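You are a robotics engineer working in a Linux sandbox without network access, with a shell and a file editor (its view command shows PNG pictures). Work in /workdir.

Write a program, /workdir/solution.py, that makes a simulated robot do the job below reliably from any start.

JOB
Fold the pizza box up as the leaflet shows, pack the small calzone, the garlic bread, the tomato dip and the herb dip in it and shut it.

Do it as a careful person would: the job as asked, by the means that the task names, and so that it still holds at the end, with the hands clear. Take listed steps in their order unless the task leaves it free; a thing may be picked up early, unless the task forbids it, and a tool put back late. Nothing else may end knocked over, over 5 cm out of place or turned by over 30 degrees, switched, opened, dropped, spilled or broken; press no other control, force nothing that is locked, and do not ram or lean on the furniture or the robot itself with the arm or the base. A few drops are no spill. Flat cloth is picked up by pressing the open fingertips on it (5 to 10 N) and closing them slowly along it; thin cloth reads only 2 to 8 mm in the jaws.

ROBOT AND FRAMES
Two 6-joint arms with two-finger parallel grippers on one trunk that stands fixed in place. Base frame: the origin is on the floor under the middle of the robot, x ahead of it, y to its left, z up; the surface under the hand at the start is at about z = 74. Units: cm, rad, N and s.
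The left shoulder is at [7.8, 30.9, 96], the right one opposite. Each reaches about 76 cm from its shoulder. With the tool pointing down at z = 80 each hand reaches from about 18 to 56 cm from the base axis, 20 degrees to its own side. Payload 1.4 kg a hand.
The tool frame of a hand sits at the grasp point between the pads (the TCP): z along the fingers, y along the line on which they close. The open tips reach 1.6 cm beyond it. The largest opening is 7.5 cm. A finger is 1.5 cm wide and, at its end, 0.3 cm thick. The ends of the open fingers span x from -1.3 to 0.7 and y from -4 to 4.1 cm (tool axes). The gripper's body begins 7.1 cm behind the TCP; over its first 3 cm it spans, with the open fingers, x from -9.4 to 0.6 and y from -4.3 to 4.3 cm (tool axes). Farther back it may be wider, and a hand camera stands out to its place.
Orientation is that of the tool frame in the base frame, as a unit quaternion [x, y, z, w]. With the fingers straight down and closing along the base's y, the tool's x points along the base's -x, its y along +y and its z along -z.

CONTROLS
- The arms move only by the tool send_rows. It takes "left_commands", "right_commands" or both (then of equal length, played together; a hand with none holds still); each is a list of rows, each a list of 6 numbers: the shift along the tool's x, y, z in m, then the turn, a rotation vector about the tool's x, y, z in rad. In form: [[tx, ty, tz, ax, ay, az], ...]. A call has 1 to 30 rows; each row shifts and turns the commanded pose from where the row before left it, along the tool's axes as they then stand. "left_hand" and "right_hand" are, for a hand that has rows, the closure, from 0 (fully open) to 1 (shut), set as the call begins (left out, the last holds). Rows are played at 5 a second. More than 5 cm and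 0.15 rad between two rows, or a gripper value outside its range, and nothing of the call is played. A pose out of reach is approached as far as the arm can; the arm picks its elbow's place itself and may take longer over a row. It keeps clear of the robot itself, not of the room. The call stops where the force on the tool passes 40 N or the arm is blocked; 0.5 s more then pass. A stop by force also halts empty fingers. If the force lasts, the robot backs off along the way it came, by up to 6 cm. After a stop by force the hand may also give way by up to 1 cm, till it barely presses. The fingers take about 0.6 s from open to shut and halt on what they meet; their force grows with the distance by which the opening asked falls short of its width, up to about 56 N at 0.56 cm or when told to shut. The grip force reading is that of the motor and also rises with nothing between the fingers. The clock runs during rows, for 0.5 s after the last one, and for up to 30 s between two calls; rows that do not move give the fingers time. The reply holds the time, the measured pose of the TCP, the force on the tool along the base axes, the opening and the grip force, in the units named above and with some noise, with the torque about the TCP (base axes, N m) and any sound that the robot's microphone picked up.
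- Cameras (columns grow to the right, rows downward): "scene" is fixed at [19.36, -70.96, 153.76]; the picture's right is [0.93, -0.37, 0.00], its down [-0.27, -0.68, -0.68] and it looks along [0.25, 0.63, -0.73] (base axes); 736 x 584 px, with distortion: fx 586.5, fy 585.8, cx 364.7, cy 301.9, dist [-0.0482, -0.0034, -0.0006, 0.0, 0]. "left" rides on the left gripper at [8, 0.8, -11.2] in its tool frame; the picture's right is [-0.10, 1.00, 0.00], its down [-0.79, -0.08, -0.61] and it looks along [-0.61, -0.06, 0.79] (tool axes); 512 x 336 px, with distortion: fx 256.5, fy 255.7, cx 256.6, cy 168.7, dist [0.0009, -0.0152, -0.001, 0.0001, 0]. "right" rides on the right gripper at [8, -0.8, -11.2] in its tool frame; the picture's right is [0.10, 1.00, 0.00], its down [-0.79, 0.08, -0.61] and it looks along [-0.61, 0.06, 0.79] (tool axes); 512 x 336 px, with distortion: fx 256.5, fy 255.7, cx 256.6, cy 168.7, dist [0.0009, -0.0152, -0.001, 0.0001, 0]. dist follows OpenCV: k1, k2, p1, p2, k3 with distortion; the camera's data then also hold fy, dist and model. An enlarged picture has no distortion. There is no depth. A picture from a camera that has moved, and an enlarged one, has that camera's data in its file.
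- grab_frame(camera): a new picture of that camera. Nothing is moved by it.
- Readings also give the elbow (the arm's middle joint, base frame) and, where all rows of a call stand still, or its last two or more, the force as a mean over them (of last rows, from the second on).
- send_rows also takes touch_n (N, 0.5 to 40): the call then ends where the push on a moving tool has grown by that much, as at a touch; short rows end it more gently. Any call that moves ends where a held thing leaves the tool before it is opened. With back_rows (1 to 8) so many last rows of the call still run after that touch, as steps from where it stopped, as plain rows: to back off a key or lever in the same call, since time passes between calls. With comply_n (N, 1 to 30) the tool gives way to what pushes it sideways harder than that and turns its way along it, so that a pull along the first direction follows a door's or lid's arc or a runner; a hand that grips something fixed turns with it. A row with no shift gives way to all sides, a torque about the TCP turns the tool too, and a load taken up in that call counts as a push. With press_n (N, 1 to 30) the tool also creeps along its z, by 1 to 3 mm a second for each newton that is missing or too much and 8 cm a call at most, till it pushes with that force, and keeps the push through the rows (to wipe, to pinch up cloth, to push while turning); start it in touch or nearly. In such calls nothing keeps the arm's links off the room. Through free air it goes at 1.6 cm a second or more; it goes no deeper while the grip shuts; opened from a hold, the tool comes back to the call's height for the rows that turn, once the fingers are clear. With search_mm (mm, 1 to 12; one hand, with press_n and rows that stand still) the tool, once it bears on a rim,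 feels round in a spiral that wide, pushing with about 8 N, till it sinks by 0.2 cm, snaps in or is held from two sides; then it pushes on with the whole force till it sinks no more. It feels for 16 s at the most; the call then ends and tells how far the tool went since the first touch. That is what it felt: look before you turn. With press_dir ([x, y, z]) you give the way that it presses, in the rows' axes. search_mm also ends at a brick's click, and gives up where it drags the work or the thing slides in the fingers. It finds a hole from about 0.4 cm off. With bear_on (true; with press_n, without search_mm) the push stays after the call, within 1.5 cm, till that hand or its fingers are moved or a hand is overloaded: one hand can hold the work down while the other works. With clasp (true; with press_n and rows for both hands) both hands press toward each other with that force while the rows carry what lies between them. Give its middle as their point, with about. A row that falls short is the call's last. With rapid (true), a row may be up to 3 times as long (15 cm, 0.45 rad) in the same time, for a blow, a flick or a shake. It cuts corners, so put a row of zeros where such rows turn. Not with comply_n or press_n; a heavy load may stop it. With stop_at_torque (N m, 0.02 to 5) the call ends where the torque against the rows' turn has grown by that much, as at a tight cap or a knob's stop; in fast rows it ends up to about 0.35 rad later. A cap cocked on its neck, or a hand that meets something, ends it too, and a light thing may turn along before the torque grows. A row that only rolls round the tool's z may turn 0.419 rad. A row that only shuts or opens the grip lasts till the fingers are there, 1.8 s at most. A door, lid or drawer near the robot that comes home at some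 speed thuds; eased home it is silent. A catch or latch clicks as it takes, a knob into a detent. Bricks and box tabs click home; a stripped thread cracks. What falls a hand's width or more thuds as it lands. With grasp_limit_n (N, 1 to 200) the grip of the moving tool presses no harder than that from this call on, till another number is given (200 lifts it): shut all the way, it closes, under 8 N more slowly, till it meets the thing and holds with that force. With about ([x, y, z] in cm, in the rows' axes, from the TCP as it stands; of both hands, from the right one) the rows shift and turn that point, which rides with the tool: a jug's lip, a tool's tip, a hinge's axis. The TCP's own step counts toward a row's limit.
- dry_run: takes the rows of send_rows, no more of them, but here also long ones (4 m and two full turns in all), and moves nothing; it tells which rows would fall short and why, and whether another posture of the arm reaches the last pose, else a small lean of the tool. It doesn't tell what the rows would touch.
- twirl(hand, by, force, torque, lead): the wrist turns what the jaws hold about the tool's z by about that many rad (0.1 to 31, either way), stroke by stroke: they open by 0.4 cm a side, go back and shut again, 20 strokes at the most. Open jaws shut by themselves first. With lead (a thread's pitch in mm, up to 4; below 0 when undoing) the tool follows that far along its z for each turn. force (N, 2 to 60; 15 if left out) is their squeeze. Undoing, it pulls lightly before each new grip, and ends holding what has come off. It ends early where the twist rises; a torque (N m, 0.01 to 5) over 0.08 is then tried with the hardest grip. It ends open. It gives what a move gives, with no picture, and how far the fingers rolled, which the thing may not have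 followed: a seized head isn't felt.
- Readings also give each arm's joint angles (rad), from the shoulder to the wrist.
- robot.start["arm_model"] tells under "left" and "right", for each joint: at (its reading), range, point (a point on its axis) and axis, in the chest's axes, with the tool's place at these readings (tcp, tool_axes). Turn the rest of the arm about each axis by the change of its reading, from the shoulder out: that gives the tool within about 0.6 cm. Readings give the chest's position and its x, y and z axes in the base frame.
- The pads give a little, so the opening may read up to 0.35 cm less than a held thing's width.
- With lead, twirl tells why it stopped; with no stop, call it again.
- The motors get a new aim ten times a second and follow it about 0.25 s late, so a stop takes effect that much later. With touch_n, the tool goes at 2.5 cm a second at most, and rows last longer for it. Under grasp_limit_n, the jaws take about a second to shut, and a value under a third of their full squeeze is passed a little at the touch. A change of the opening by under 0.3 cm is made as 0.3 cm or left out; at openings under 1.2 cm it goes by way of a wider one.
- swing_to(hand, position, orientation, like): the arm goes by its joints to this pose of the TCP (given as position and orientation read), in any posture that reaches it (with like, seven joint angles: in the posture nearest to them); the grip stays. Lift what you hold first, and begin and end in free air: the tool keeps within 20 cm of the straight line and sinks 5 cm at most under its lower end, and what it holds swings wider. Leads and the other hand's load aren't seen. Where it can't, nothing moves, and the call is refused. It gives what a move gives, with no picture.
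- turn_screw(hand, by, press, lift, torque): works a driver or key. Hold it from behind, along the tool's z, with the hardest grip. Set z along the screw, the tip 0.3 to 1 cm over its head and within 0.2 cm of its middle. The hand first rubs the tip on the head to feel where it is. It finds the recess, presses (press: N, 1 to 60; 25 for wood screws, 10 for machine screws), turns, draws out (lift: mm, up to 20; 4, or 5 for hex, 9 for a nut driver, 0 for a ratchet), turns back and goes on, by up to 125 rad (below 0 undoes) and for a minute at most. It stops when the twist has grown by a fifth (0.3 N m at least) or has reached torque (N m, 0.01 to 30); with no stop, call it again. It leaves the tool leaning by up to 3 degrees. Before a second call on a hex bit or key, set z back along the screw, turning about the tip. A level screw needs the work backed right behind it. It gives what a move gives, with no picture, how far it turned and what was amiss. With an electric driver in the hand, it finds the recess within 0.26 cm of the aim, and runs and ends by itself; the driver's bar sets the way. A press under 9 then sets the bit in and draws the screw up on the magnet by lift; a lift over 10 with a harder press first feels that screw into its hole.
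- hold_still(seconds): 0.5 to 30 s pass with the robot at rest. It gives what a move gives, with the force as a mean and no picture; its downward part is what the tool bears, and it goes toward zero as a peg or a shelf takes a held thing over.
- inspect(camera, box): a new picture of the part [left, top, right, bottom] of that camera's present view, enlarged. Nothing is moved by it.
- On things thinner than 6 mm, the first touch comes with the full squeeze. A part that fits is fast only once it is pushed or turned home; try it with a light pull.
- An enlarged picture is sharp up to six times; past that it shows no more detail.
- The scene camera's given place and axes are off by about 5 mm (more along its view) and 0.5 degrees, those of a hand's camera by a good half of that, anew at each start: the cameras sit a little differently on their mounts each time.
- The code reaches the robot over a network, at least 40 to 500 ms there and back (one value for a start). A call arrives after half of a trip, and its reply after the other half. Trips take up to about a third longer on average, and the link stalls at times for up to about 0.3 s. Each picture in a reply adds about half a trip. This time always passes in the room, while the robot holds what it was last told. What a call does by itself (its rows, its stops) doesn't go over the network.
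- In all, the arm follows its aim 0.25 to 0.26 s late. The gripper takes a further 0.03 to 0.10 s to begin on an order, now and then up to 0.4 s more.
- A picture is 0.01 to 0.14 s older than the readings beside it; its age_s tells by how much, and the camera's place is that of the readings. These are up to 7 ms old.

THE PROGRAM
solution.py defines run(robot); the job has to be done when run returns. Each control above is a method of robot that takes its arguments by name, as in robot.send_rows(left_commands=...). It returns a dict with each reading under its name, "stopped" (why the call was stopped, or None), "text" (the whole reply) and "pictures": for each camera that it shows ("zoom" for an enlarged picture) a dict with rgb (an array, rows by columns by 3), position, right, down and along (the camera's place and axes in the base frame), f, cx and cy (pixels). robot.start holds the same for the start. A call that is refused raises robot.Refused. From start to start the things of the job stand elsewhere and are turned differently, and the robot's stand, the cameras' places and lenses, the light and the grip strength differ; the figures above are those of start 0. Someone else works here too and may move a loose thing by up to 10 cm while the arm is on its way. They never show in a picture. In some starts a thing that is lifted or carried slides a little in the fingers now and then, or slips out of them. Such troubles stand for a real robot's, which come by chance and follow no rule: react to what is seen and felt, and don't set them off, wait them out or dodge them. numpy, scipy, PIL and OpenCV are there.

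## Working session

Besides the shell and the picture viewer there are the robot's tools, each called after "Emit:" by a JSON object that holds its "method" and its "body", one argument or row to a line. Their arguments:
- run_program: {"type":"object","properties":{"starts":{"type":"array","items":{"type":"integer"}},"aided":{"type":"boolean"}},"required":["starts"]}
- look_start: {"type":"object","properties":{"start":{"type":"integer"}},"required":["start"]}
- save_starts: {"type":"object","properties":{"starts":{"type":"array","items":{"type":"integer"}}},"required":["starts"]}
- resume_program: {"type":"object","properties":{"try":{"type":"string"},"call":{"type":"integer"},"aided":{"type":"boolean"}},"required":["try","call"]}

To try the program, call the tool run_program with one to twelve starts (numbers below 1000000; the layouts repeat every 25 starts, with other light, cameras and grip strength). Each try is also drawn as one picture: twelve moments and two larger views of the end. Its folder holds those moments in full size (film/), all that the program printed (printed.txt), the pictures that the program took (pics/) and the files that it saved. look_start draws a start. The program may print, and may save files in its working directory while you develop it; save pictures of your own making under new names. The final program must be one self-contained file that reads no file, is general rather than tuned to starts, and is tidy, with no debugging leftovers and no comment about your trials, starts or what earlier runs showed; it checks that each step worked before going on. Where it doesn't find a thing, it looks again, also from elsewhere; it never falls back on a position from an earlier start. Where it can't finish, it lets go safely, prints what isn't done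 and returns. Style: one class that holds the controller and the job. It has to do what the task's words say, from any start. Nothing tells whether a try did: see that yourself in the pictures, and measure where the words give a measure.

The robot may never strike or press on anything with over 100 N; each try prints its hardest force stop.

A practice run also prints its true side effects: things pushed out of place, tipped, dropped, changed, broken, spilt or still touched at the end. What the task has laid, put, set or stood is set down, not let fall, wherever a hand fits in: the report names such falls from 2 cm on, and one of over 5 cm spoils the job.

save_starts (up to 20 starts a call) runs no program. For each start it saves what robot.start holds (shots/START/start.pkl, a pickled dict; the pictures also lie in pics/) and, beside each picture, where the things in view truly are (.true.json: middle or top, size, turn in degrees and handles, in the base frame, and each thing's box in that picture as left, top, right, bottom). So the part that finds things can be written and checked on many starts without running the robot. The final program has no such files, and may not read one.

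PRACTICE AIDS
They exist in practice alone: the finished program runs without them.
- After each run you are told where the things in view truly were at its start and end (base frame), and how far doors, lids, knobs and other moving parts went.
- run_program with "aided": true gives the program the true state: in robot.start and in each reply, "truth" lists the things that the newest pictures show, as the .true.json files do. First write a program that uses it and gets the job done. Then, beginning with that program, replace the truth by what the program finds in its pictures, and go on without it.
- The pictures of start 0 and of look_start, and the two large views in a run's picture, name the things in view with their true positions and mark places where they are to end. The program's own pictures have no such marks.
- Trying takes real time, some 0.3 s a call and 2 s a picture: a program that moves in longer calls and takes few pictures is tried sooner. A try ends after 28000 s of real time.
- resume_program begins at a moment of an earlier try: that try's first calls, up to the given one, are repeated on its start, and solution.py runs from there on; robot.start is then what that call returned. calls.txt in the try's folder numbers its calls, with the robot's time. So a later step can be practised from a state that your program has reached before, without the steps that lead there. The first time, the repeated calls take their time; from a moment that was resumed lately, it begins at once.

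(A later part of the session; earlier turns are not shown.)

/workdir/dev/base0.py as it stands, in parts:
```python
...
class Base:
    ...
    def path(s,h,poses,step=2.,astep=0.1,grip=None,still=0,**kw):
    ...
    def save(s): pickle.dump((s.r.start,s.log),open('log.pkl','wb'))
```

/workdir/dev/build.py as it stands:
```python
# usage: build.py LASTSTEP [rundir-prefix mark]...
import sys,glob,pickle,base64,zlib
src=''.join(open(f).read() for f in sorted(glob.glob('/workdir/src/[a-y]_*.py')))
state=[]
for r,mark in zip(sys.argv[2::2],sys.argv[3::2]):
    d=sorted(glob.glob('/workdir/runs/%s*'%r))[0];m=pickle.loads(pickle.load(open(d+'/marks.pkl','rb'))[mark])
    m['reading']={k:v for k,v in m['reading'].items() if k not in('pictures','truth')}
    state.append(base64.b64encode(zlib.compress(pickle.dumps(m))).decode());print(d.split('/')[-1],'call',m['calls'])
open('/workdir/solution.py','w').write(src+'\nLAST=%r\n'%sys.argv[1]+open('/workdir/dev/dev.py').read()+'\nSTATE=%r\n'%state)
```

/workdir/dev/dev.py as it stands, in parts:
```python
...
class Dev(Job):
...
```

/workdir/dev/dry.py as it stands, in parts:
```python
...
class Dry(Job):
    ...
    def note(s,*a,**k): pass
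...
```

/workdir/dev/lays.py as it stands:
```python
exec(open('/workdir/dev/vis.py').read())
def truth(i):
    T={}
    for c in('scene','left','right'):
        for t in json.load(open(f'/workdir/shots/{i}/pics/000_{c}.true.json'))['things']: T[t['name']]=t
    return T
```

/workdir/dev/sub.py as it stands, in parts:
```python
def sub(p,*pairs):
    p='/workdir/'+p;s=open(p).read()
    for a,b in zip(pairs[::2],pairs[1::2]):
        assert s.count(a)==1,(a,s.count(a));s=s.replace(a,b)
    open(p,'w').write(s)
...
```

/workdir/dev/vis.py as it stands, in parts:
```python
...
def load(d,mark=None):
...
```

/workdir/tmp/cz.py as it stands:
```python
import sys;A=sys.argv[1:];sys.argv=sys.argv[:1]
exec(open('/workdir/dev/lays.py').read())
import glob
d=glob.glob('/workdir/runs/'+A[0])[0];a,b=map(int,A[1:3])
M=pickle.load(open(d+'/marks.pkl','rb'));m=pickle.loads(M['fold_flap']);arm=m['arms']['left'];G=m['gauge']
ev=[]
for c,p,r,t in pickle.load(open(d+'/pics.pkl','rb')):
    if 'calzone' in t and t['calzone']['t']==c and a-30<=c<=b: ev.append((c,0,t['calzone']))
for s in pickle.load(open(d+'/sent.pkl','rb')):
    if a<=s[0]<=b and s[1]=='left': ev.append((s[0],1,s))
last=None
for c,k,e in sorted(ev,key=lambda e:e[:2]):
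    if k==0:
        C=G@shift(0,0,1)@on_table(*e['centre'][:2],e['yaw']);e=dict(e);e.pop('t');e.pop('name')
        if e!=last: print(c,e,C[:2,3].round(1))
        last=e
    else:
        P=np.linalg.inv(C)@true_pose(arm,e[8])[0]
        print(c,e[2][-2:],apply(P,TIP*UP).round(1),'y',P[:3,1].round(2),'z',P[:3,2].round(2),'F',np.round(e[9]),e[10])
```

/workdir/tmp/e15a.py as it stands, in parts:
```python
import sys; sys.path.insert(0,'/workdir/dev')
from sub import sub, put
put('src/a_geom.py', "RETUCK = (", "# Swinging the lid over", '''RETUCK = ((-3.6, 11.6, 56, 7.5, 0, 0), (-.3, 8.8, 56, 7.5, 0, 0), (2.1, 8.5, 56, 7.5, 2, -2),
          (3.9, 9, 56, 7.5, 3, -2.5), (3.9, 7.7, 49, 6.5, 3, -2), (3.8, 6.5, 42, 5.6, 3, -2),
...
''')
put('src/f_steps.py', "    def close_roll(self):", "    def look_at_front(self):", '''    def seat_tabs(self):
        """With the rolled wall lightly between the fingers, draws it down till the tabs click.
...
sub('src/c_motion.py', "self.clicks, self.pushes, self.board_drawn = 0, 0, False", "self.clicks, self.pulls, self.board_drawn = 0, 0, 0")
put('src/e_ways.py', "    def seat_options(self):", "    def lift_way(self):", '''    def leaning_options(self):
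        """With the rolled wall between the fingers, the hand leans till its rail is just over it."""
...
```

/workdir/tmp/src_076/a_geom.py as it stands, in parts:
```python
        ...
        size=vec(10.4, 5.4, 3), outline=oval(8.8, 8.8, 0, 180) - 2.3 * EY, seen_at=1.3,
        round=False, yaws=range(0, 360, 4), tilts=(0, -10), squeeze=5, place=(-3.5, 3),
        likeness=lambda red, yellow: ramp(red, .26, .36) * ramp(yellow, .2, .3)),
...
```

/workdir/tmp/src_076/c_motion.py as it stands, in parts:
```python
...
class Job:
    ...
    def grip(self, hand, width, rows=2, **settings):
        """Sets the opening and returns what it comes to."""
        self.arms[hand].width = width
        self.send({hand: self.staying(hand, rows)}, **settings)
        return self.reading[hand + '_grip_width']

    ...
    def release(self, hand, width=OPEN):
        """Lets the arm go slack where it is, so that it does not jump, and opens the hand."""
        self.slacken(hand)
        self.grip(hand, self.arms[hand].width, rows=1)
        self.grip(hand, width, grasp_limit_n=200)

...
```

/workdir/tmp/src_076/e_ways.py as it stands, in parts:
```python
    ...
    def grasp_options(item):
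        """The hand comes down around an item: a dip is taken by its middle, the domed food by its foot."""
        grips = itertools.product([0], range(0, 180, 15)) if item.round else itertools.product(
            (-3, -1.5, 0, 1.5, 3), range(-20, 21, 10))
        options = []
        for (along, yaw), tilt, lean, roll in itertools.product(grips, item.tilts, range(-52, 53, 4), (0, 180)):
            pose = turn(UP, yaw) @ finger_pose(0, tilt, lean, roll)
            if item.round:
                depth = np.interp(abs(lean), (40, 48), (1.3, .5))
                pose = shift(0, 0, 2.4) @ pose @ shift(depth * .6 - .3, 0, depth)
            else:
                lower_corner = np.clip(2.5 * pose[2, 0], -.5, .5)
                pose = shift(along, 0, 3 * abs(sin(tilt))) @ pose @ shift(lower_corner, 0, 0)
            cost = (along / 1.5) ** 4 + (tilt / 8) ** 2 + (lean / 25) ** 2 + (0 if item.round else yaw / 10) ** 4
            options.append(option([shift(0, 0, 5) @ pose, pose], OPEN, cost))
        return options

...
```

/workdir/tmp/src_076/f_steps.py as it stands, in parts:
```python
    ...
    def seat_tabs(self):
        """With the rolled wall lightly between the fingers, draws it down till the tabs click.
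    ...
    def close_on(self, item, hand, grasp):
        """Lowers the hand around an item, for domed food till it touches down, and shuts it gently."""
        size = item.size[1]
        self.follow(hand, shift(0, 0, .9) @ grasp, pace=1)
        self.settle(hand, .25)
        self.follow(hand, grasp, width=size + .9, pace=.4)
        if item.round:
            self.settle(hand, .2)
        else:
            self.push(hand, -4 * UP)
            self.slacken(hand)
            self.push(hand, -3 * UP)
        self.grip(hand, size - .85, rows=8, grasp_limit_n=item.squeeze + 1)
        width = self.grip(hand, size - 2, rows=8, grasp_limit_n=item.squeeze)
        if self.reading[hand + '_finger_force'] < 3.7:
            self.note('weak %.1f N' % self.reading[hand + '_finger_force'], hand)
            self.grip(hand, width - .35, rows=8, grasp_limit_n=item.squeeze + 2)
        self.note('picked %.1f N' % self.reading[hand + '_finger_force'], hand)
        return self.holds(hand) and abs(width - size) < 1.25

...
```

```bash
cd /workdir && for s in 69 95 91; do echo "--- $s"; grep -B7 -A4 "^FAIL" runs/076_start$s/log.txt | cut -c1-170; done; grep -H "drawn\|^board" runs/076_*/log.txt | sed 's/runs.076_start//; s/.log.txt//' | cut -c1-90
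```

```text
--- 69
look 330 0.55 [38.6 -8.9 1.7]
look 343 0.58 [38.4 -6.7 2.2] fr=45(42)
look 358 0.61 [38.3 -6.9 2. ] fr=13(13)
 over 372 l [-6.7 -0.9 1.9] e [1.3 -0.9 0.6] F [-1 -1 6] w0.20 ls=142 lfe=-17 lbe=-13
look 383 0.45 [38.1 -7.7 0.3] ls=84(88)
look 386 0.43 [38. -7.7 0.4] ERR [0.1 0.4 -0.1] ls=84(88)
look 389 0.41 [38.1 -7.7 0.3] ERR [0.3 0.4 -0.2] ls=82(88)
FAIL 389 raise_sides:2005 raise_side:1964 look:1303 RuntimeError: the box does not look as it should
 end
look 421 0.71 [38.3 -7.7 1.3] fr=14(14) ls=83(85) lfe=-14(-13) rs=44(44) rfe=-8(-6)
look 440 0.56 [37.9 -7.3 1.6] ls=84(87)
look 443 0.61 [37.9 -7.3 1.6] ls=83(87)
--- 95
== fold_back_ears: call 590, 707 s, real 1079
hold 1.2
 upright 618 r [-1.2 -9.1 3.6] e [0.3 0.1 0.2] F [0 -2 1] w5.02 fr=70 to=4 rfe=86
place [37.5 -15. 12. ] cost 2.5+0.0 12
look 661 0.66 [36.6 -13.7 13. ] fr=52(52)
hold 1.6
!! 686 stopped in row 2 (left hand): the force on the tool passed its limit a
FAIL 686 roll_front:2109 stroke:2027 follow:905 send:2589 send:837 break_off:854 RuntimeError: a move was stopped
 end ls=88 lfe=95 fr=91 to=75 in=16 rs=88 rfe=94
look 716 0.68 [36.5 -13.3 12.9] fr=53(53) to=42(43) in=8(7)
hold 2.6
!! 741 stopped in row 3 (right hand): the held thing left the tool; the comma
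--- 91
 over 404 l [-7.3 5.1 2. ] e [0.7 -0.9 0.7] F [-1 0 6] w0.19 lfe=-20 lbe=-18 ls=144
look 415 0.78 [42.6 -8. 11.3] ls=84(85)
place [43.5 -3. 21. ] cost 1.8+0.0 12
 ear 455 r [-3.7 -8.1 1.7] e [0.3 -0.1 -0. ] F [3 -2 -1] w7.47 lfe=141
 by l [-9.6 6.4 2.8] e [0.2 -0.1 -0. ] F [-1 1 14] w0.19
look 470 0.74 [43.5 -2.5 22.6] ls=84(85) lfe=81(81)
!! 478 stopped in row 2 (left hand): the force on the tool passed its limit a
FAIL 478 raise_sides:2005 raise_side:1953 take:1725 pinch:923 grip:918 send:2589 send:837 break_off:854 RuntimeError: a move was stopped
 end rs=87 rfe=-12
look 508 0.76 [43.4 -2.7 21.6] fr=12(12) ls=84(85) lfe=81(81) rs=49(48) rfe=-8(-7)
 over 520 l [7.9 2.8 1.1] e [-0. -0.2 -0.2] F [0 0 3] w0.22 rbe=-20 rs=145 rfe=-21
look 531 0.72 [43.7 -2.9 21.8] rs=84(84)
102:board [56.26 36.68 6. ]
69:board [55.46 42.08 96. ]
87:board [48.9 39.6 30. ]
90:board [59.92 52.06 156. ]
90:board [60.48 51.66 156. ]
90: drawn l [18.8 58.9 0.5] e [-0.5 -0.1 -0.8] F [5 1 14] w0.00
90: drawn l [17.3 58.6 0.6] e [-0.3 -0.1 -0.6] F [6 1 15] w0.00
90: drawn l [16.9 58.4 0.6] e [-0.3 -0.1 -0.7] F [7 1 15] w0.00
90:board [59.04 51.26 153. ]
90: drawn l [18.3 59.3 0.6] e [-0.2 0.1 -0.7] F [7 2 15] w0.00
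90: drawn l [16.9 59. 0.5] e [-0.3 0. -0.7] F [7 1 14] w0.00
90: drawn l [16.9 59. 0.6] e [-0.3 0.1 -0.7] F [6 2 15] w0.00
90:board [58.16 51.1 156. ]
91:board [65.34 47.04 141. ]
91:board [65.34 47.04 141. ]
91: drawn l [21. 57.4 0.9] e [1.4 -0.1 -0.3] F [7 2 15] w0.00
91: drawn l [18.1 56.8 0.9] e [1.2 -0.2 -0.3] F [5 1 15] w0.00
91: drawn l [18. 56.8 0.9] e [1.6 -0.2 -0.3] F [7 0 14] w0.00
91:board [62.46 46.24 141. ]
93:board [34.94 39.26 108. ]
95:board [45.04 35.06 18. ]
96:board [68.5 41.86 9. ]
96:board [68.9 41.7 12. ]
96: drawn l [22.5 52.2 0.5] e [0.5 -0.3 -0.7] F [8 0 15] w0.00
96: drawn l [20.1 52. 0.6] e [0.6 -0.3 -0.6] F [7 0 14] w0.00
96: drawn l [19.7 52. 0.6] e [0.7 -0.3 -0.6] F [8 1 15] w0.00
96:board [66.42 41.22 12. ]
96: drawn l [20.7 52.2 0.5] e [0.1 -0.2 -0.6] F [5 1 16] w0.00
96: drawn l [20.6 52.3 0.6] e [0.9 0. -0.6] F [6 1 14] w0.00
96: drawn l [20.6 52.2 0.6] e [1.6 -0. -0.5] F [6 2 14] w0.00
96:board [66.1 41.38 12. ]
97:board [58.08 41.24 60. ]
99:board [62.54 44.48 18. ]
```

```bash
cd /workdir && export OMP_NUM_THREADS=1 && python3 tmp/cz.py '076_start93' 1066 1112 | cut -c1-170; grep "spot calzone" runs/076_start93/log.txt | head -8; for d in runs/076_*; do echo -n "${d#runs/076_start}: "; grep -A3 "carry calzone" $d/log.txt | grep "picked" | sed -E 's/ picked (\S+) N.*w(\S+).*/\1\/\2/' | tr '\n' ' '; echo -n " | "; grep -A3 "carry garlic" $d/log.txt | grep "picked" | sed -E 's/ picked (\S+) N.*w(\S+).*/\1\/\2/' | tr '\n' ' '; echo; done
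```

```text
1036 {'centre': [34.1, 45.1, 76.5], 'size': [10.4, 5.4, 3.0], 'yaw': -73.0, 'tilt': 0, 'foot_top_z': [75.0, 78.0]} [33.5 45.1]
1067 ['travel', 'travel'] [-0.1 -0.2  4.8] y [0.02 1.   0.  ] z [ 0.  0. -1.] F [ 0.  1. -0.] 7.42
1070 ['close_on', 'follow'] [-0.1 -0.1  1. ] y [0.01 1.   0.  ] z [ 0.  0. -1.] F [0. 1. 0.] 7.42
1072 ['close_on', 'follow'] [-0.1 -0.1  0. ] y [0.01 1.   0.  ] z [ 0.  0. -1.] F [ 0.  1. -0.] 6.34
1074 ['push', 'follow'] [-0.1 -0.2 -0.1] y [ 0.01  1.   -0.  ] z [ 0. -0. -1.] F [-0. -1.  7.] 6.34
1076 ['push', 'follow'] [-0.1 -0.2 -0.1] y [0.01 1.   0.  ] z [ 0.01  0.   -1.  ] F [-1.  0.  5.] 6.34
1080 ['send', 'send'] [-0.1 -0.1 -0.1] y [0.01 1.   0.  ] z [ 0.01  0.   -1.  ] F [0. 0. 1.] 4.54
1080 ['close_on', 'grip'] [-0.1 -0.1 -0.1] y [0.01 1.   0.  ] z [ 0.01  0.   -1.  ] F [0. 0. 1.] 4.54
1082 ['close_on', 'grip'] [-0.1 -0.2 -0.1] y [0.01 1.   0.  ] z [ 0.01  0.   -1.  ] F [-1. -0.  0.] 3.9
1084 ['release', 'grip'] [-0.1 -0.1 -0.1] y [0.01 1.   0.  ] z [ 0.01  0.   -1.  ] F [ 1.  0. -1.] 3.9
1086 ['release', 'grip'] [-0.2 -0.1 -0. ] y [0.01 1.   0.01] z [ 0.  0. -1.] F [ 0.  0. -1.] 7.49
1088 ['pick', 'follow'] [-0.1 -0.4  5. ] y [-0.01  1.   -0.01] z [ 0.   -0.01 -1.  ] F [-0.  0. -1.] 7.49
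1092 ['travel', 'travel'] [-2.1 -0.9 10.7] y [ 0.48 -0.87  0.06] z [ 0.31  0.11 -0.94] F [-2. -2.  0.] 7.49
1093 {'centre': [33.8, 45.0, 76.5], 'size': [10.4, 5.4, 3.0], 'yaw': -73.0, 'tilt': 0, 'foot_top_z': [75.0, 78.0]} [33.2 45. ]
1097 ['travel', 'travel'] [-0.1  0.4  5. ] y [-0.01  1.    0.01] z [ 0.01  0.01 -1.  ] F [0. 1. 1.] 7.49
1100 ['close_on', 'follow'] [-0.1  0.1  0.8] y [-0.01  1.   -0.  ] z [ 0. -0. -1.] F [ 0. -0.  1.] 7.49
1102 ['close_on', 'follow'] [-0.1  0.2 -0. ] y [-0.01  1.    0.  ] z [-0.  0. -1.] F [-0.  1.  1.] 6.3
1104 ['push', 'follow'] [-0.1  0.1 -0.1] y [-0.01  1.   -0.  ] z [-0. -0. -1.] F [ 0. -1.  4.] 6.3
1106 ['push', 'follow'] [-0.1  0.3 -0. ] y [-0.01  1.    0.  ] z [ 0.  0. -1.] F [ 1. -1.  4.] 6.3
1108 ['close_on', 'grip'] [-0.2  0.3 -0. ] y [-0.02  1.    0.  ] z [ 0.  0. -1.] F [-1.  0.  1.] 4.51
1110 ['close_on', 'grip'] [-0.2  0.3 -0. ] y [-0.02  1.    0.  ] z [ 0.  0. -1.] F [ 1. -1.  0.] 4.06
1112 ['close_on', 'grip'] [-0.2  0.3 -0. ] y [-0.02  1.    0.  ] z [ 0.  0. -1.] F [-0.  0.  0.] 4.06
spot calzone 0.88 [33.34 45.26 288. ] 1.0
spot calzone 0.88 [33.18 45.26 288. ] 1.0
spot calzone 0.88 [33.5 44.94 288. ] 1.0
spot calzone 0.76 [33.34 45.26 288. ] 1.0
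spot calzone 0.77 [33.5 44.94 288. ] 1.0
spot calzone 0.78 [33.34 45.1 288. ] 1.0
spot calzone 0.77 [33.66 44.94 288. ] 1.0
spot calzone 0.76 [33.98 45.58 288. ] 1.0
102: 6.4/4.65  | 7.1/3.71 
69: 4.5/4.71  | 6.8/3.71 
87: 6.4/4.64  | 7.0/3.67 
90: 6.4/4.55  | 4.0/3.77 
91: 4.9/4.56  | 4.2/3.75 
93: 6.8/3.90 4.3/4.06 8.5/3.84 5.6/3.97 6.5/3.94 4.8/4.00 5.2/3.97 7.0/3.90 6.8/3.90 8.2/3.84  | 5.1/3.74 
95: 3.8/4.70  | 4.2/3.83 
96: 4.5/4.62  | 6.3/3.73 
97: 5.8/4.65  | 3.8/3.81 
99: 4.5/4.58  | 7.1/3.70 
```

```bash
cd /workdir && for k in "(0, 0, 0, 0)" "(0, 0, -10, 0)" "(0, 0, 5, 0)" "(0, 0, -20, 0)" "(1.5, 0, 0, 0)" "(1.5, 0, -10, 0)"; do echo "$k"; for d in runs/073_*; do grep -F "$k" $d/log.txt | sed -E "s/^\([^)]*\)/   ${d#runs/073_start}/; s/#[0-9]+ //; s/ mv .*6s/ 6s/; s/fl1 z.*N\) //" | cut -c1-90; done; done; python3 - <<'EOF'
import pickle,glob
from PIL import Image
P=pickle.load(open('/workdir/runs/073_start57/pics.pkl','rb'))
import re
L=open('/workdir/runs/073_start57/log.txt').read()
cs=[int(x) for x in re.findall(r'#(\d+)',L)[:4]]
ims=[Image.fromarray(p['left']['rgb']).crop((128,120,400,336)).resize((544,432),Image.LANCZOS) for c,p,r,t in P if c in cs]
W=Image.new('RGB',(1088,864))
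for i,im in enumerate(ims): W.paste(im,(544*(i%2),432*(i//2)))
W.save('/tmp/cz.png')
EOF
```

```text
(0, 0, 0, 0)
   102 lean -40 4.51/8.8 4.51/8.7 up 4.51/8.5 6s 4.51/8.5 4.51/8.2
   50 lean -4 4.79/5.2 4.79/5.3 up 4.78/4.6 6s 4.78/4.7 4.78/4.6
   57 lean -8 4.59/5.7 4.59/5.5 up 4.59/5.6 6s 4.59/5.1 4.59/5.6
   60 lean -40 4.58/5.1 4.58/4.4 up 4.58/4.5 6s 4.58/4.2 4.56/4.8
   74 lean -44 4.55/6.0 4.55/5.3 up 4.55/5.3 6s 4.55/5.4 4.55/5.0
   76 lean -0 4.71/4.9 4.71/4.6 up 4.71/4.8 6s 4.71/4.7 4.69/4.8
(0, 0, -10, 0)
   102 lean -39 4.65/5.4 4.65/5.7 up 4.65/5.3 6s 4.65/5.1 4.65/5.8
   50 lean 0 4.66/6.1 4.66/5.7 up 4.66/5.7 6s 4.66/5.3 4.66/5.6
   57 lean 0 4.50/1.7 4.00/4.2 up 4.00/3.6 6s 4.00/4.0 4.00/3.5
   60 lean -39 4.58/4.2 4.58/4.0 up 4.58/4.1 6s 4.58/3.2 4.58/4.3
   74 lean -43 4.36/7.8 4.36/8.3 up 4.32/7.7 6s 4.32/7.4 4.32/7.1
   76 lean -4 4.56/4.7 4.56/4.9 up 4.56/4.5 6s 4.56/4.5 4.56/4.3
(0, 0, 5, 0)
   102 lean -40 4.44/5.1 4.09/6.9 up 4.09/7.2 6s 4.09/7.0 4.09/6.9
   50 lean 0 4.51/1.3 4.17/5.2 up 3.42/4.8 6s 3.42/4.4 3.43/5.8
   57 lean -4 4.43/1.2 4.03/4.5 up 3.88/6.3 6s 3.88/5.6 3.88/5.5
   60 lean -44 4.44/1.5 4.11/4.3 up 4.11/3.6 6s 4.11/4.2 4.11/3.9
   74 lean -44 4.36/2.0 3.89/5.7 up 3.89/5.0 6s 3.89/4.9 3.89/5.6
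   76 lean -0 4.51/3.0 4.19/7.5 up 4.19/7.4 6s 4.19/7.4 4.17/7.3
(0, 0, -20, 0)
   102 lean -41 4.58/2.8 4.58/3.3 up 4.58/3.6 6s 4.58/2.4 4.58/3.0
   50 lean 0 4.40/3.2 4.08/8.5 up 4.10/7.7 6s 4.10/7.8 4.28/4.7
   57 lean 0 4.65/0.0 3.94/4.8 up 3.94/4.2 6s 2.88/0.1
   60 lean -41 4.47/1.0 3.83/8.2 up 2.79/0.0 6s 2.79/0.1
   74 lean -41 4.46/1.1 4.03/5.6 up 4.03/5.6 6s 4.03/5.2 4.03/5.4
   76 lean 11 4.51/3.1 4.16/8.0 up 4.16/8.0 6s 4.16/8.9 4.16/7.9
(1.5, 0, 0, 0)
   102 lean -40 4.48/1.8 4.09/6.5 up 4.09/6.1 6s 4.09/6.0 4.09/5.7
   50 lean 0 4.42/1.9 4.06/6.8 up 4.05/6.9 6s 4.05/5.6 4.05/6.8
   57 lean 0 4.65/0.0 3.88/5.5 up 3.84/5.1 6s 3.84/4.7 3.84/4.5
   60 lean -40 4.37/1.7 3.96/5.5 up 3.94/4.7 6s 3.89/4.8 3.92/4.9
   74 lean -44 4.39/1.3 3.89/5.2 up 3.89/5.0 6s 3.89/5.5 3.89/5.3
   76 lean -0 4.49/2.4 4.13/6.5 up 4.13/6.2 6s 4.13/6.2 4.13/5.6
(1.5, 0, -10, 0)
   102 lean -39 4.41/2.0 4.06/5.8 up 4.06/6.2 6s 4.06/5.9 4.06/6.0
   50 lean 0 4.49/0.4 4.01/6.4 up 4.01/6.8 6s 4.01/5.9 4.01/6.5
   57 lean 0 4.40/0.2 3.75/6.0 up 3.75/6.4 6s 3.75/6.7 3.75/5.9
   60 lean -39 4.60/0.1 3.66/4.6 up 2.90/0.1 6s 2.90/0.0
   74 lean -43 4.42/0.4 3.89/3.6 up 3.89/3.4 6s 3.89/3.3 3.89/3.1
   76 lean 0 4.46/1.2 4.28/3.2 up 4.28/3.4 6s 4.28/3.1 4.28/3.2
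```

View /tmp/cz.png

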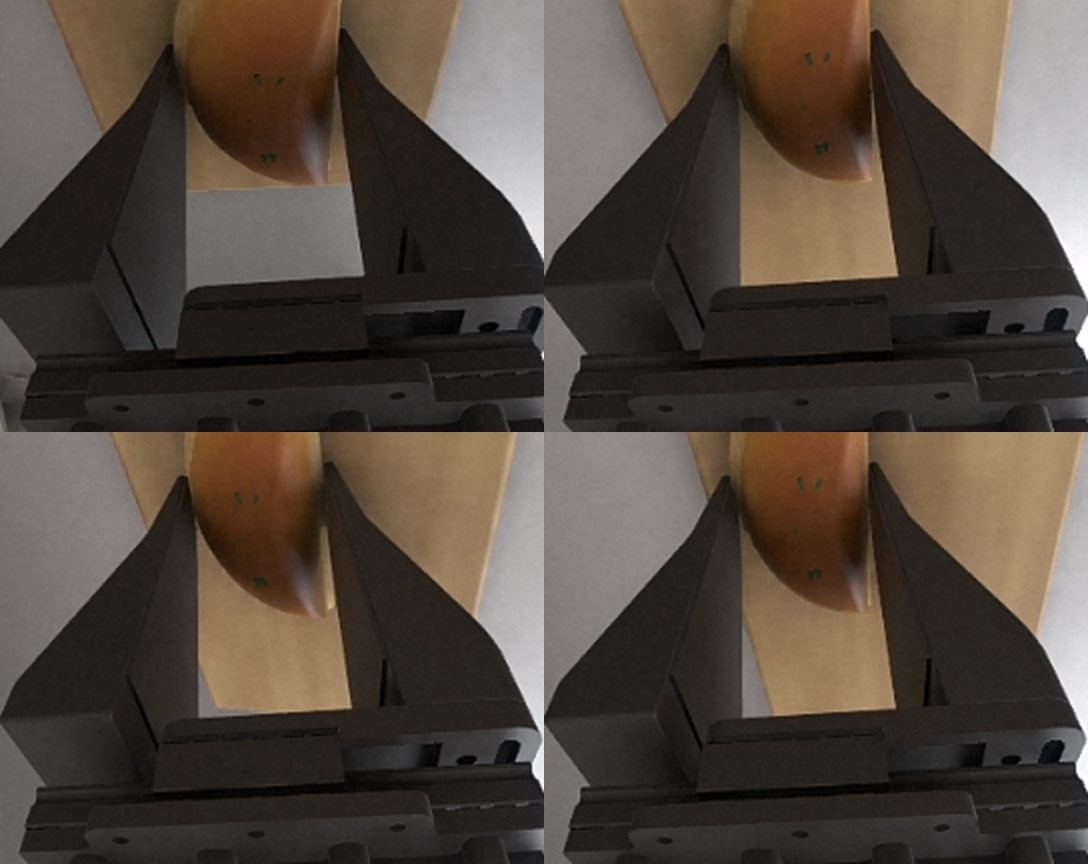

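```bash
cd /workdir && cat > tmp/e15b.py <<'EOF'
import sys; sys.path.insert(0,'/workdir/dev')
from sub import sub, put
sub('src/f_steps.py', '''        if self.reading[hand + '_finger_force'] < 3.7:
            self.note('weak %.1f N' % self.reading[hand + '_finger_force'], hand)
            self.grip(hand, width - .35, rows=8, grasp_limit_n=item.squeeze + 2)
''', '', "abs(width - size) < 1.25", "abs(width - size) < (1 if item.round else 1.65)")
sub('src/a_geom.py', "tilts=(0, -10), squeeze=5", "tilts=(-4, -10), squeeze=5")
sub('src/e_ways.py', "            cost = (along / 1.5) ** 4 + (tilt / 8) ** 2 + (lean / 25) ** 2 + (0 if item.round else yaw / 10) ** 4\n",
"            cost = ((tilt - item.tilts[0]) / 8) ** 2 + (lean / 25) ** 2\n            cost += 0 if item.round else (along / 1.5) ** 4 + (yaw / 10) ** 4\n")
EOF
python3 tmp/e15b.py; cat > dev/x13.py <<'EOF'

def _seat(s):
    if not hasattr(s, 'skipped'):
        s.skipped = True; s.P('SKIP seat'); s.release(s.front_hand, 6); return
    Job.seat_tabs(s)
Dev.seat_tabs = _seat
EOF
cat src/d_looking.py
```

```text
    # ------------------------------------------------------------ looking

    def camera_pose(self, hand, q, given):
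        arm = self.arms[hand]
        return true_pose(arm, q) @ arm.mount @ np.linalg.inv(read_pose(arm, q)) @ given

    def view(self, camera, around=None):
        """A new picture, enlarged around some points if these are given."""
        if around is None:
            picture = self.call('grab_frame', camera=camera)['pictures'][camera]
        else:
            pixels, size = project(self.cameras[camera], around), vec(*self.cameras[camera].size[::-1])
            part = np.r_[(pixels.min(0) - 20).clip(0, size - 60), (pixels.max(0) + 20).clip(60, size)]
            picture = self.call('inspect', camera=camera, box=part.astype(int).tolist())['pictures']['zoom']
        view = camera_of(picture)
        view.camera, view.given = camera, view.pose
        if camera in HANDS:
            view.q = self.joints(camera)
            view.pose = self.camera_pose(camera, view.q, view.given)[0]
            view.doubt = np.repeat([.08, .004], 3) * (1 + np.linalg.norm(self.arms[camera].force) / 3)
        else:
            view.pose = self.scene_flaw @ view.given
            view.doubt = np.repeat([.15, .0005], 3)
        view.tones = tones_of(picture) - self.casts[camera]
        view.open = open_parts(view, [self.body(hand) for hand in HANDS])
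        return view

    def state(self):
        return np.r_[self.box[:2, 3], yaw_of(self.box), list(self.folds.values())]

    def lid_angle(self):
        return self.folds['back'] + self.folds['lid']

    def corners(self, names=PANELS, box=None, **folds):
        poses = panel_poses(self.box if box is None else box, {**self.folds, **folds})
        return np.vstack([apply(poses[name], PANELS[name].corners) for name in names])

    def vantages(self, hand, targets, distances, count):
        """Rated poses from which the hand's camera faces one of the targets."""
        def draw():
            pose = turn(UP, self.random.uniform(0, 360)) @ finger_pose(0, *self.random.uniform((-45, -40), (45, 50)))
            sighted = apply(pose, EYE + self.random.uniform(*distances) * SIGHT)
            return option([shift(targets[self.random.integers(len(targets))] - sighted) @ pose], OPEN)

        solids = [(pose, half + 2) for pose, half in self.solids(['unseen things'])] + self.solids()
        other, ways = self.claim(OTHER[hand]), []
        for _ in range(12):
            if len(ways) < count:
                ways += [way for way in self.rate(hand, [draw() for _ in range(150)], solids)
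                         if way.cost < .3 and crowding(way.body, other) < 0]
        for way in ways:
            way.view = SimpleNamespace(**vars(self.cameras[hand]))
            way.view.pose = way.poses[0] @ self.arms[hand].camera
            way.view.open = open_parts(way.view, [way.body, self.body(OTHER[hand])])
        if not ways:
            raise RuntimeError('the %s hand finds no place to look from' % hand)
        return ways

    def overview(self, turns):
        """Pictures of the table from both hands, turned inward by some angles, and from the scene camera."""
        views = []
        for inward in turns:
            for hand in HANDS:
                rest = shift(0, 0, 8) @ self.rest_pose(hand)
                self.travel(hand, turn(UP, -inward * np.sign(rest[1, 3]), rest[:3, 3]) @ rest, OPEN)
            views += [self.view(camera) for camera in self.cameras]
        return views

    def survey(self):
        """Finds the flat blank and the leaflet, with the cameras as the robot reckons them."""
        self.things = {'leaflet': block(on_table(0, 0), (55, -80, 0), (99, 80, 30)),
                       'unseen things': block(on_table(0, 0), (0, -99, 0), (99, 99, 4))}
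        views = []
        for turns in ((-35, 25), (-5, 50)):
            views += self.overview(turns)
            for camera in self.cameras:
                own = [view for view in views if view.camera == camera]
                tones = np.vstack([from_above(view, GRID[50:90, 40:-40]).reshape(-1, 3) for view in own])
                tones = tones[tones[:, 0] > np.nanmedian(tones[:, 0]) - .3]
                cast = np.float32(np.percentile(tones, 20, axis=0) * (0, 1, 1) - GREY)
                self.casts[camera] += cast
                for view in own:
                    view.tones -= cast
                    view.doubt = np.repeat([1, .045] if camera in HANDS else [.6, .009], 3)
            blank = find_blank(views)
            for view, step in zip(views, blank.cameras):
                view.pose, view.doubt = nudge(view.pose, step), view.doubt / 4
            leaflet = find_leaflet(views)
            if blank.match > .55 and leaflet.match > .4:
                break
        else:
            raise RuntimeError('the flat box and its leaflet are not found')
        self.box = on_table(*blank.state[:3])
        self.things['leaflet'] = block(on_table(*leaflet.state) @ LEAFLET_LEAN, (-.3, -21.5, -10), (18, 21.5, 30))
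        return views

    def telling_poses(self, hand, count):
        """Poses from which pictures of the blank tell most about the arm's flaws."""
        arm = self.arms[hand]
        ways = self.vantages(hand, apply(self.box, np.outer(range(-12, 33, 4), EY)), (22, 38), 70)
        q, cameras = np.vstack([way.q for way in ways]), []
        for shares in np.eye(len(FLAWS) + 1, len(FLAWS)):
            set_flaws(arm, shares)
            cameras.append(true_pose(arm, q) @ arm.mount @ arm.camera)
        gains = []
        for way, slopes in zip(ways, np.stack([difference(cameras[-1], c) for c in cameras[:-1]], -1)):
            edges = in_sight(way.view, box_edges(self.state(), way.view.pose[:3, 3]))
            firmness = edges.camera_slopes.T * edges.weight * edges.bare @ edges.camera_slopes + np.eye(6) / 99
            gains.append(slopes.T @ np.linalg.solve(4 * np.linalg.inv(firmness) + PLAY, slopes))
        known, chosen = np.eye(len(FLAWS)), []
        for _ in range(count):
            k = np.argmax(np.linalg.slogdet(known + gains)[1] - [way.cost / 4 for way in ways])
            known = known + gains.pop(k)
            chosen.append(ways.pop(k))
        return chosen

    def fit_flaws(self, views):
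        """Fits the flaws of both arms and the place of the blank to pictures from the hands."""
        shares = np.zeros(2 * len(FLAWS))
        for doubt in (1, .6, .6):
            state, measured = self.state(), {hand: [] for hand in HANDS}
            for view in views:
                view.pose = self.camera_pose(view.camera, view.q, view.given)[0]
                view.doubt = doubt * np.repeat([1.3, .05], 3)
                fit = align([view], box_edges, state, np.full(len(state), .001), 60)
                if fit.match > .55:
                    weights = np.linalg.inv(np.linalg.cholesky(fit.variance[-6:, -6:] + PLAY))
                    seen = np.linalg.inv(self.box) @ nudge(view.pose, fit.cameras[0])
                    measured[view.camera].append((view.q, view.given, seen, weights))
            if min(map(len, measured.values())) < 8:
                return False

            def misses(guess):
                rows = []
                for hand, own in zip(HANDS, np.split(guess[3:], 2)):
                    set_flaws(self.arms[hand], own)
                    q, given, seen, weights = map(np.array, zip(*measured[hand]))
                    miss = difference(self.camera_pose(hand, q, given), on_table(*guess[:3]) @ seen)
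                    rows.extend(np.einsum('nij,nj->ni', weights, miss))
                return np.concatenate(rows + [guess[3:]])

            best = least_squares(misses, np.r_[state[:3], shares], loss='soft_l1', f_scale=2, ftol=1e-3).x
            left_over = misses(best)[:-len(shares)].reshape(-1, 6)
            self.box, shares = on_table(*best[:3]), best[3:]
            self.P('flaws', best[:3], np.linalg.norm(shares).round(1), np.linalg.norm(left_over, axis=1).round().astype(int))
        return np.mean(np.linalg.norm(left_over, axis=1) < 5) > .85

    def calibrate(self):
        """Learns from pictures of the flat blank where the hands and the cameras really are."""
        for _ in range(2):
            views = self.survey()
            for hand in HANDS:
                ways = self.telling_poses(hand, 10)
                while ways:
                    ways.sort(key=lambda way: -abs(way.q - self.arms[hand].goal).max())
                    with contextlib.suppress(RuntimeError):
                        self.travel(hand, ways.pop().poses[0])
                        views.append(self.view(hand))
                self.rest(hand)
            if self.fit_flaws([view for view in views if view.camera in HANDS]):
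                break
        else:
            raise RuntimeError('the pictures of the flat box do not agree')
        scene = self.view('scene', self.corners())
        scene.doubt = np.repeat([.9, .012], 3)
        fit = align([scene], box_edges, self.state(), np.full(len(self.state()), .001), 60)
        self.scene_flaw = nudge(scene.pose, fit.cameras[0]) @ np.linalg.inv(scene.given)
        self.P('scene', fit.match, fit.cameras[0] * (1, 1, 1, 57, 57, 57))
        self.rear_hand, self.front_hand = self.near, self.far = HANDS if self.box[1, 1] > 0 else HANDS[::-1]
        self.bare_table, self.table_edge = find_table([view for view in views if view.camera in HANDS])

    def look(self, hand, *names):
        """Takes a free hand over the box, and measures where that stands and how it is folded."""
        wanted = np.r_[[True] * 3, np.isin(CREASES, names)]
        spread = np.r_[np.r_[.3, .3, 1, np.full(len(CREASES), 9)][wanted], np.repeat([.08, .004], 3)]

        def merit(way):
            edges = in_sight(way.view, box_edges(self.state(), way.view.pose[:3, 3]))
            slopes = np.c_[edges.slopes[:, wanted], edges.camera_slopes] * spread
            firmness = slopes.T * edges.weight * (.1 + .3 * edges.bare) @ slopes + np.eye(len(spread))
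            left = np.diag(np.linalg.inv(firmness))[:-6]
            return -np.log(left).sum() - way.cost / 2 - abs(way.q - self.arms[hand].goal).max()

        views = []
        for searches, enough in ((1, .56), (15, .5), (80, .45)):
            with contextlib.suppress(RuntimeError):
                ways = self.vantages(hand, [self.corners(names or ['base']).mean(0)], (22 + len(views), 34 + len(views)), 25)
                self.travel(hand, max(ways, key=merit).poses[0], OPEN)
            views = views or [self.view(OTHER[hand]), self.view('scene', self.corners())]
            views.append(self.view(hand))
            fit = track_box(views, self.state(), names, searches)
            self.tracked(fit, names)
            if fit.match > enough:
                self.box = on_table(*fit.state[:3])
                for name, angle in zip(CREASES, fit.state[3:]):
                    if name in names or self.folds[name]:
                        self.folds[name] = angle
                return
        raise RuntimeError('the box does not look as it should')

    def set_place(self, name, pose):
        size = {**ITEMS, 'board': BOARD}[name].size
        self.places[name], self.things[name] = pose, block(pose, size * (-.5, -.5, 0), size * (.5, .5, 1))

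    def side_of(self, name):
        return HANDS[int(self.places[name][1, 3] < 0)]

    def search(self, names, turns=(-35,)):
        """Finds roughly where items lie, anywhere on the table."""
        views = self.overview(turns)
        for name in names:
            _, *place = find_item(views, ITEMS[name], table_grid((self.table_edge, -70), (80, 70), .3))
            self.set_place(name, on_table(*place))
        return views

    def locate(self, name, hand):
        """Finds an item exactly, from close above it; returns that view."""
        for turns in ((-45, 0), (-20, 30), ()):
            around = self.places[name][:3, 3]
            way = min(self.vantages(hand, [around], (24, 34), 30),
                      key=lambda way: way.cost / 2 + 8 * unit(around - way.view.pose[:3, 3])[2])
            self.travel(hand, way.poses[0], OPEN)
            view = self.view(hand)
            place = self.spot(name, view)
            if place is not None:
                self.set_place(name, place)
                return view
            if turns:
                self.search([name], turns)
        raise RuntimeError('the %s is not found' % name)

    def spot(self, name, view):
        """Where a picture shows an item near its last place: in the box, on the board or on the table."""
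        around = self.places[name][:2, 3]
        grid = table_grid(around - 16, around + 16, .16)
        _, *place = find_item([view], ITEMS[name], grid + .5 * UP)
        ring = apply(on_table(*place), oval(*ITEMS[name].size[:2] + 3))
        floor = float(merged(brownness(from_above(view, ring[None]))[0]) > .45)
        if abs(apply(np.linalg.inv(self.box), ring.mean(0))).max() < 10:
            floor = CARD
        score, *place = find_item([view], ITEMS[name], grid + floor * UP)
        self.P('spot', name, '%.2f' % score, vec(*place), floor)
        return shift(0, 0, floor) @ on_table(*place) if score > .4 else None

    def find_board(self, under, views):
        around = self.places[under][:2, 3]
        _, *place = find_item(views, BOARD, table_grid(around - 22, around + 22, .4))
        self.set_place('board', on_table(*place))
        self.P('board', vec(*place))

    def find_things(self):
        views = self.search(ITEMS)
        self.find_board('calzone', views + [self.locate(name, self.side_of(name)) for name in ITEMS])
        self.things.pop('unseen things', None)
```

```bash
cd /workdir && grep -H "^look" runs/0{69,70,71,72,75,76}_*/log.txt | awk '$3<0.5' | sed 's/runs.//; s/_start/ /; s/.log.txt:look//' | cut -c1-130 | head -50; python3 dev/build.py shut && cat dev/x13.py >> solution.py
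```

```text
069 33 558 0.49 [42.4 -2.7 13.3]
069 33 561 0.49 [42.4 -2.7 13.3]
069 33 1382 0.16 [41.6 -13.3 8.9] ERR [1.3 0.8 11.3] ba=90(79) li=73(58) fl=-8(91)
069 34 1461 0.21 [41.4 -13.7 12.4] ERR [-1.9 8.4 0. ] ba=92(22) li=6(53) fl=-5(57)
069 34 1464 0.33 [42. -16.3 12.5] ERR [-1.3 5.7 0.1] ba=91(22) li=-17(53) fl=55(57)
069 34 1467 0.38 [42.6 -19.1 12.4] ERR [-0.7 3. 0.1] ba=91(22) li=89(53) fl=-25(57) lw=73(86)
069 34 1489 0.18 [41.8 -13.8 12. ] ERR [-1.6 8.7 -0.3] ba=46(13) li=58(37) fl=56(57)
069 34 1492 0.28 [41.8 -15.2 11.6] ERR [-1.5 7.2 -0.8] ba=115(13) li=63(36) fl=-11(57) lw=75(86)
070 66 532 0.48 [41.7 -3. 13. ]
071 62 1378 0.15 [42.6 -16.3 -6. ] ERR [-1.4 -9.7 1.3] ba=108(85) li=77(72) fl=15(-18) lfe=96(90) lbe=96(89)
071 62 1381 0.23 [42.6 -16.2 -6.5] ERR [-1.3 -9.7 0.8] ba=-1 li=121(65) fl=117(-18) lbe=96(89)
072 69 377 0.49 [42.2 -0.3 20.8] rfe=-8(-0)
075 93 904 0.11 [38.5 -18.7 17.8] ERR [5. 3.6 3.5] fr=35(54) to=16(54) in=100(63)
075 93 1253 0.09 [30.9 -22.2 2.5] ERR [0. 7.8 -21.9] fr=44(54) to=15(53) in=76(63)
075 93 1256 0.33 [27.9 -22.9 24.8] ERR [-2.9 7.1 0.4] fr=6(54) to=0(53) in=82(63)
075 97 1022 0.35 [39.6 1.1 161.1] ERR [1. 3.4 -0.2] fr=55(7) to=11(19) in=89(64)
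075 97 1025 0.33 [38.8 -1.5 160.6] ERR [0.3 0.8 -0.6] fr=47(7) to=9(19) in=88(64) lfe=87(80) rfe=86(78)
076 69 304 0.46 [40.3 -8.5 3.4]
076 69 307 0.47 [40.3 -8.4 3.5]
076 69 310 0.47 [40.3 -8.4 3.5] ERR [0.4 0.2 0.3] rfe=-4(-10)
076 69 383 0.45 [38.1 -7.7 0.3] ls=84(88)
076 69 386 0.43 [38. -7.7 0.4] ERR [0.1 0.4 -0.1] ls=84(88)
076 69 389 0.41 [38.1 -7.7 0.3] ERR [0.3 0.4 -0.2] ls=82(88)
```

```bash
cd /workdir && sed -i 's/(15, .5), (80, .45))/(15, .5), (80, .4))/' src/d_looking.py && python3 dev/build.py shut && cat dev/x13.py >> solution.py && cp -r src tmp/src_077
```

```text
(no output)
```

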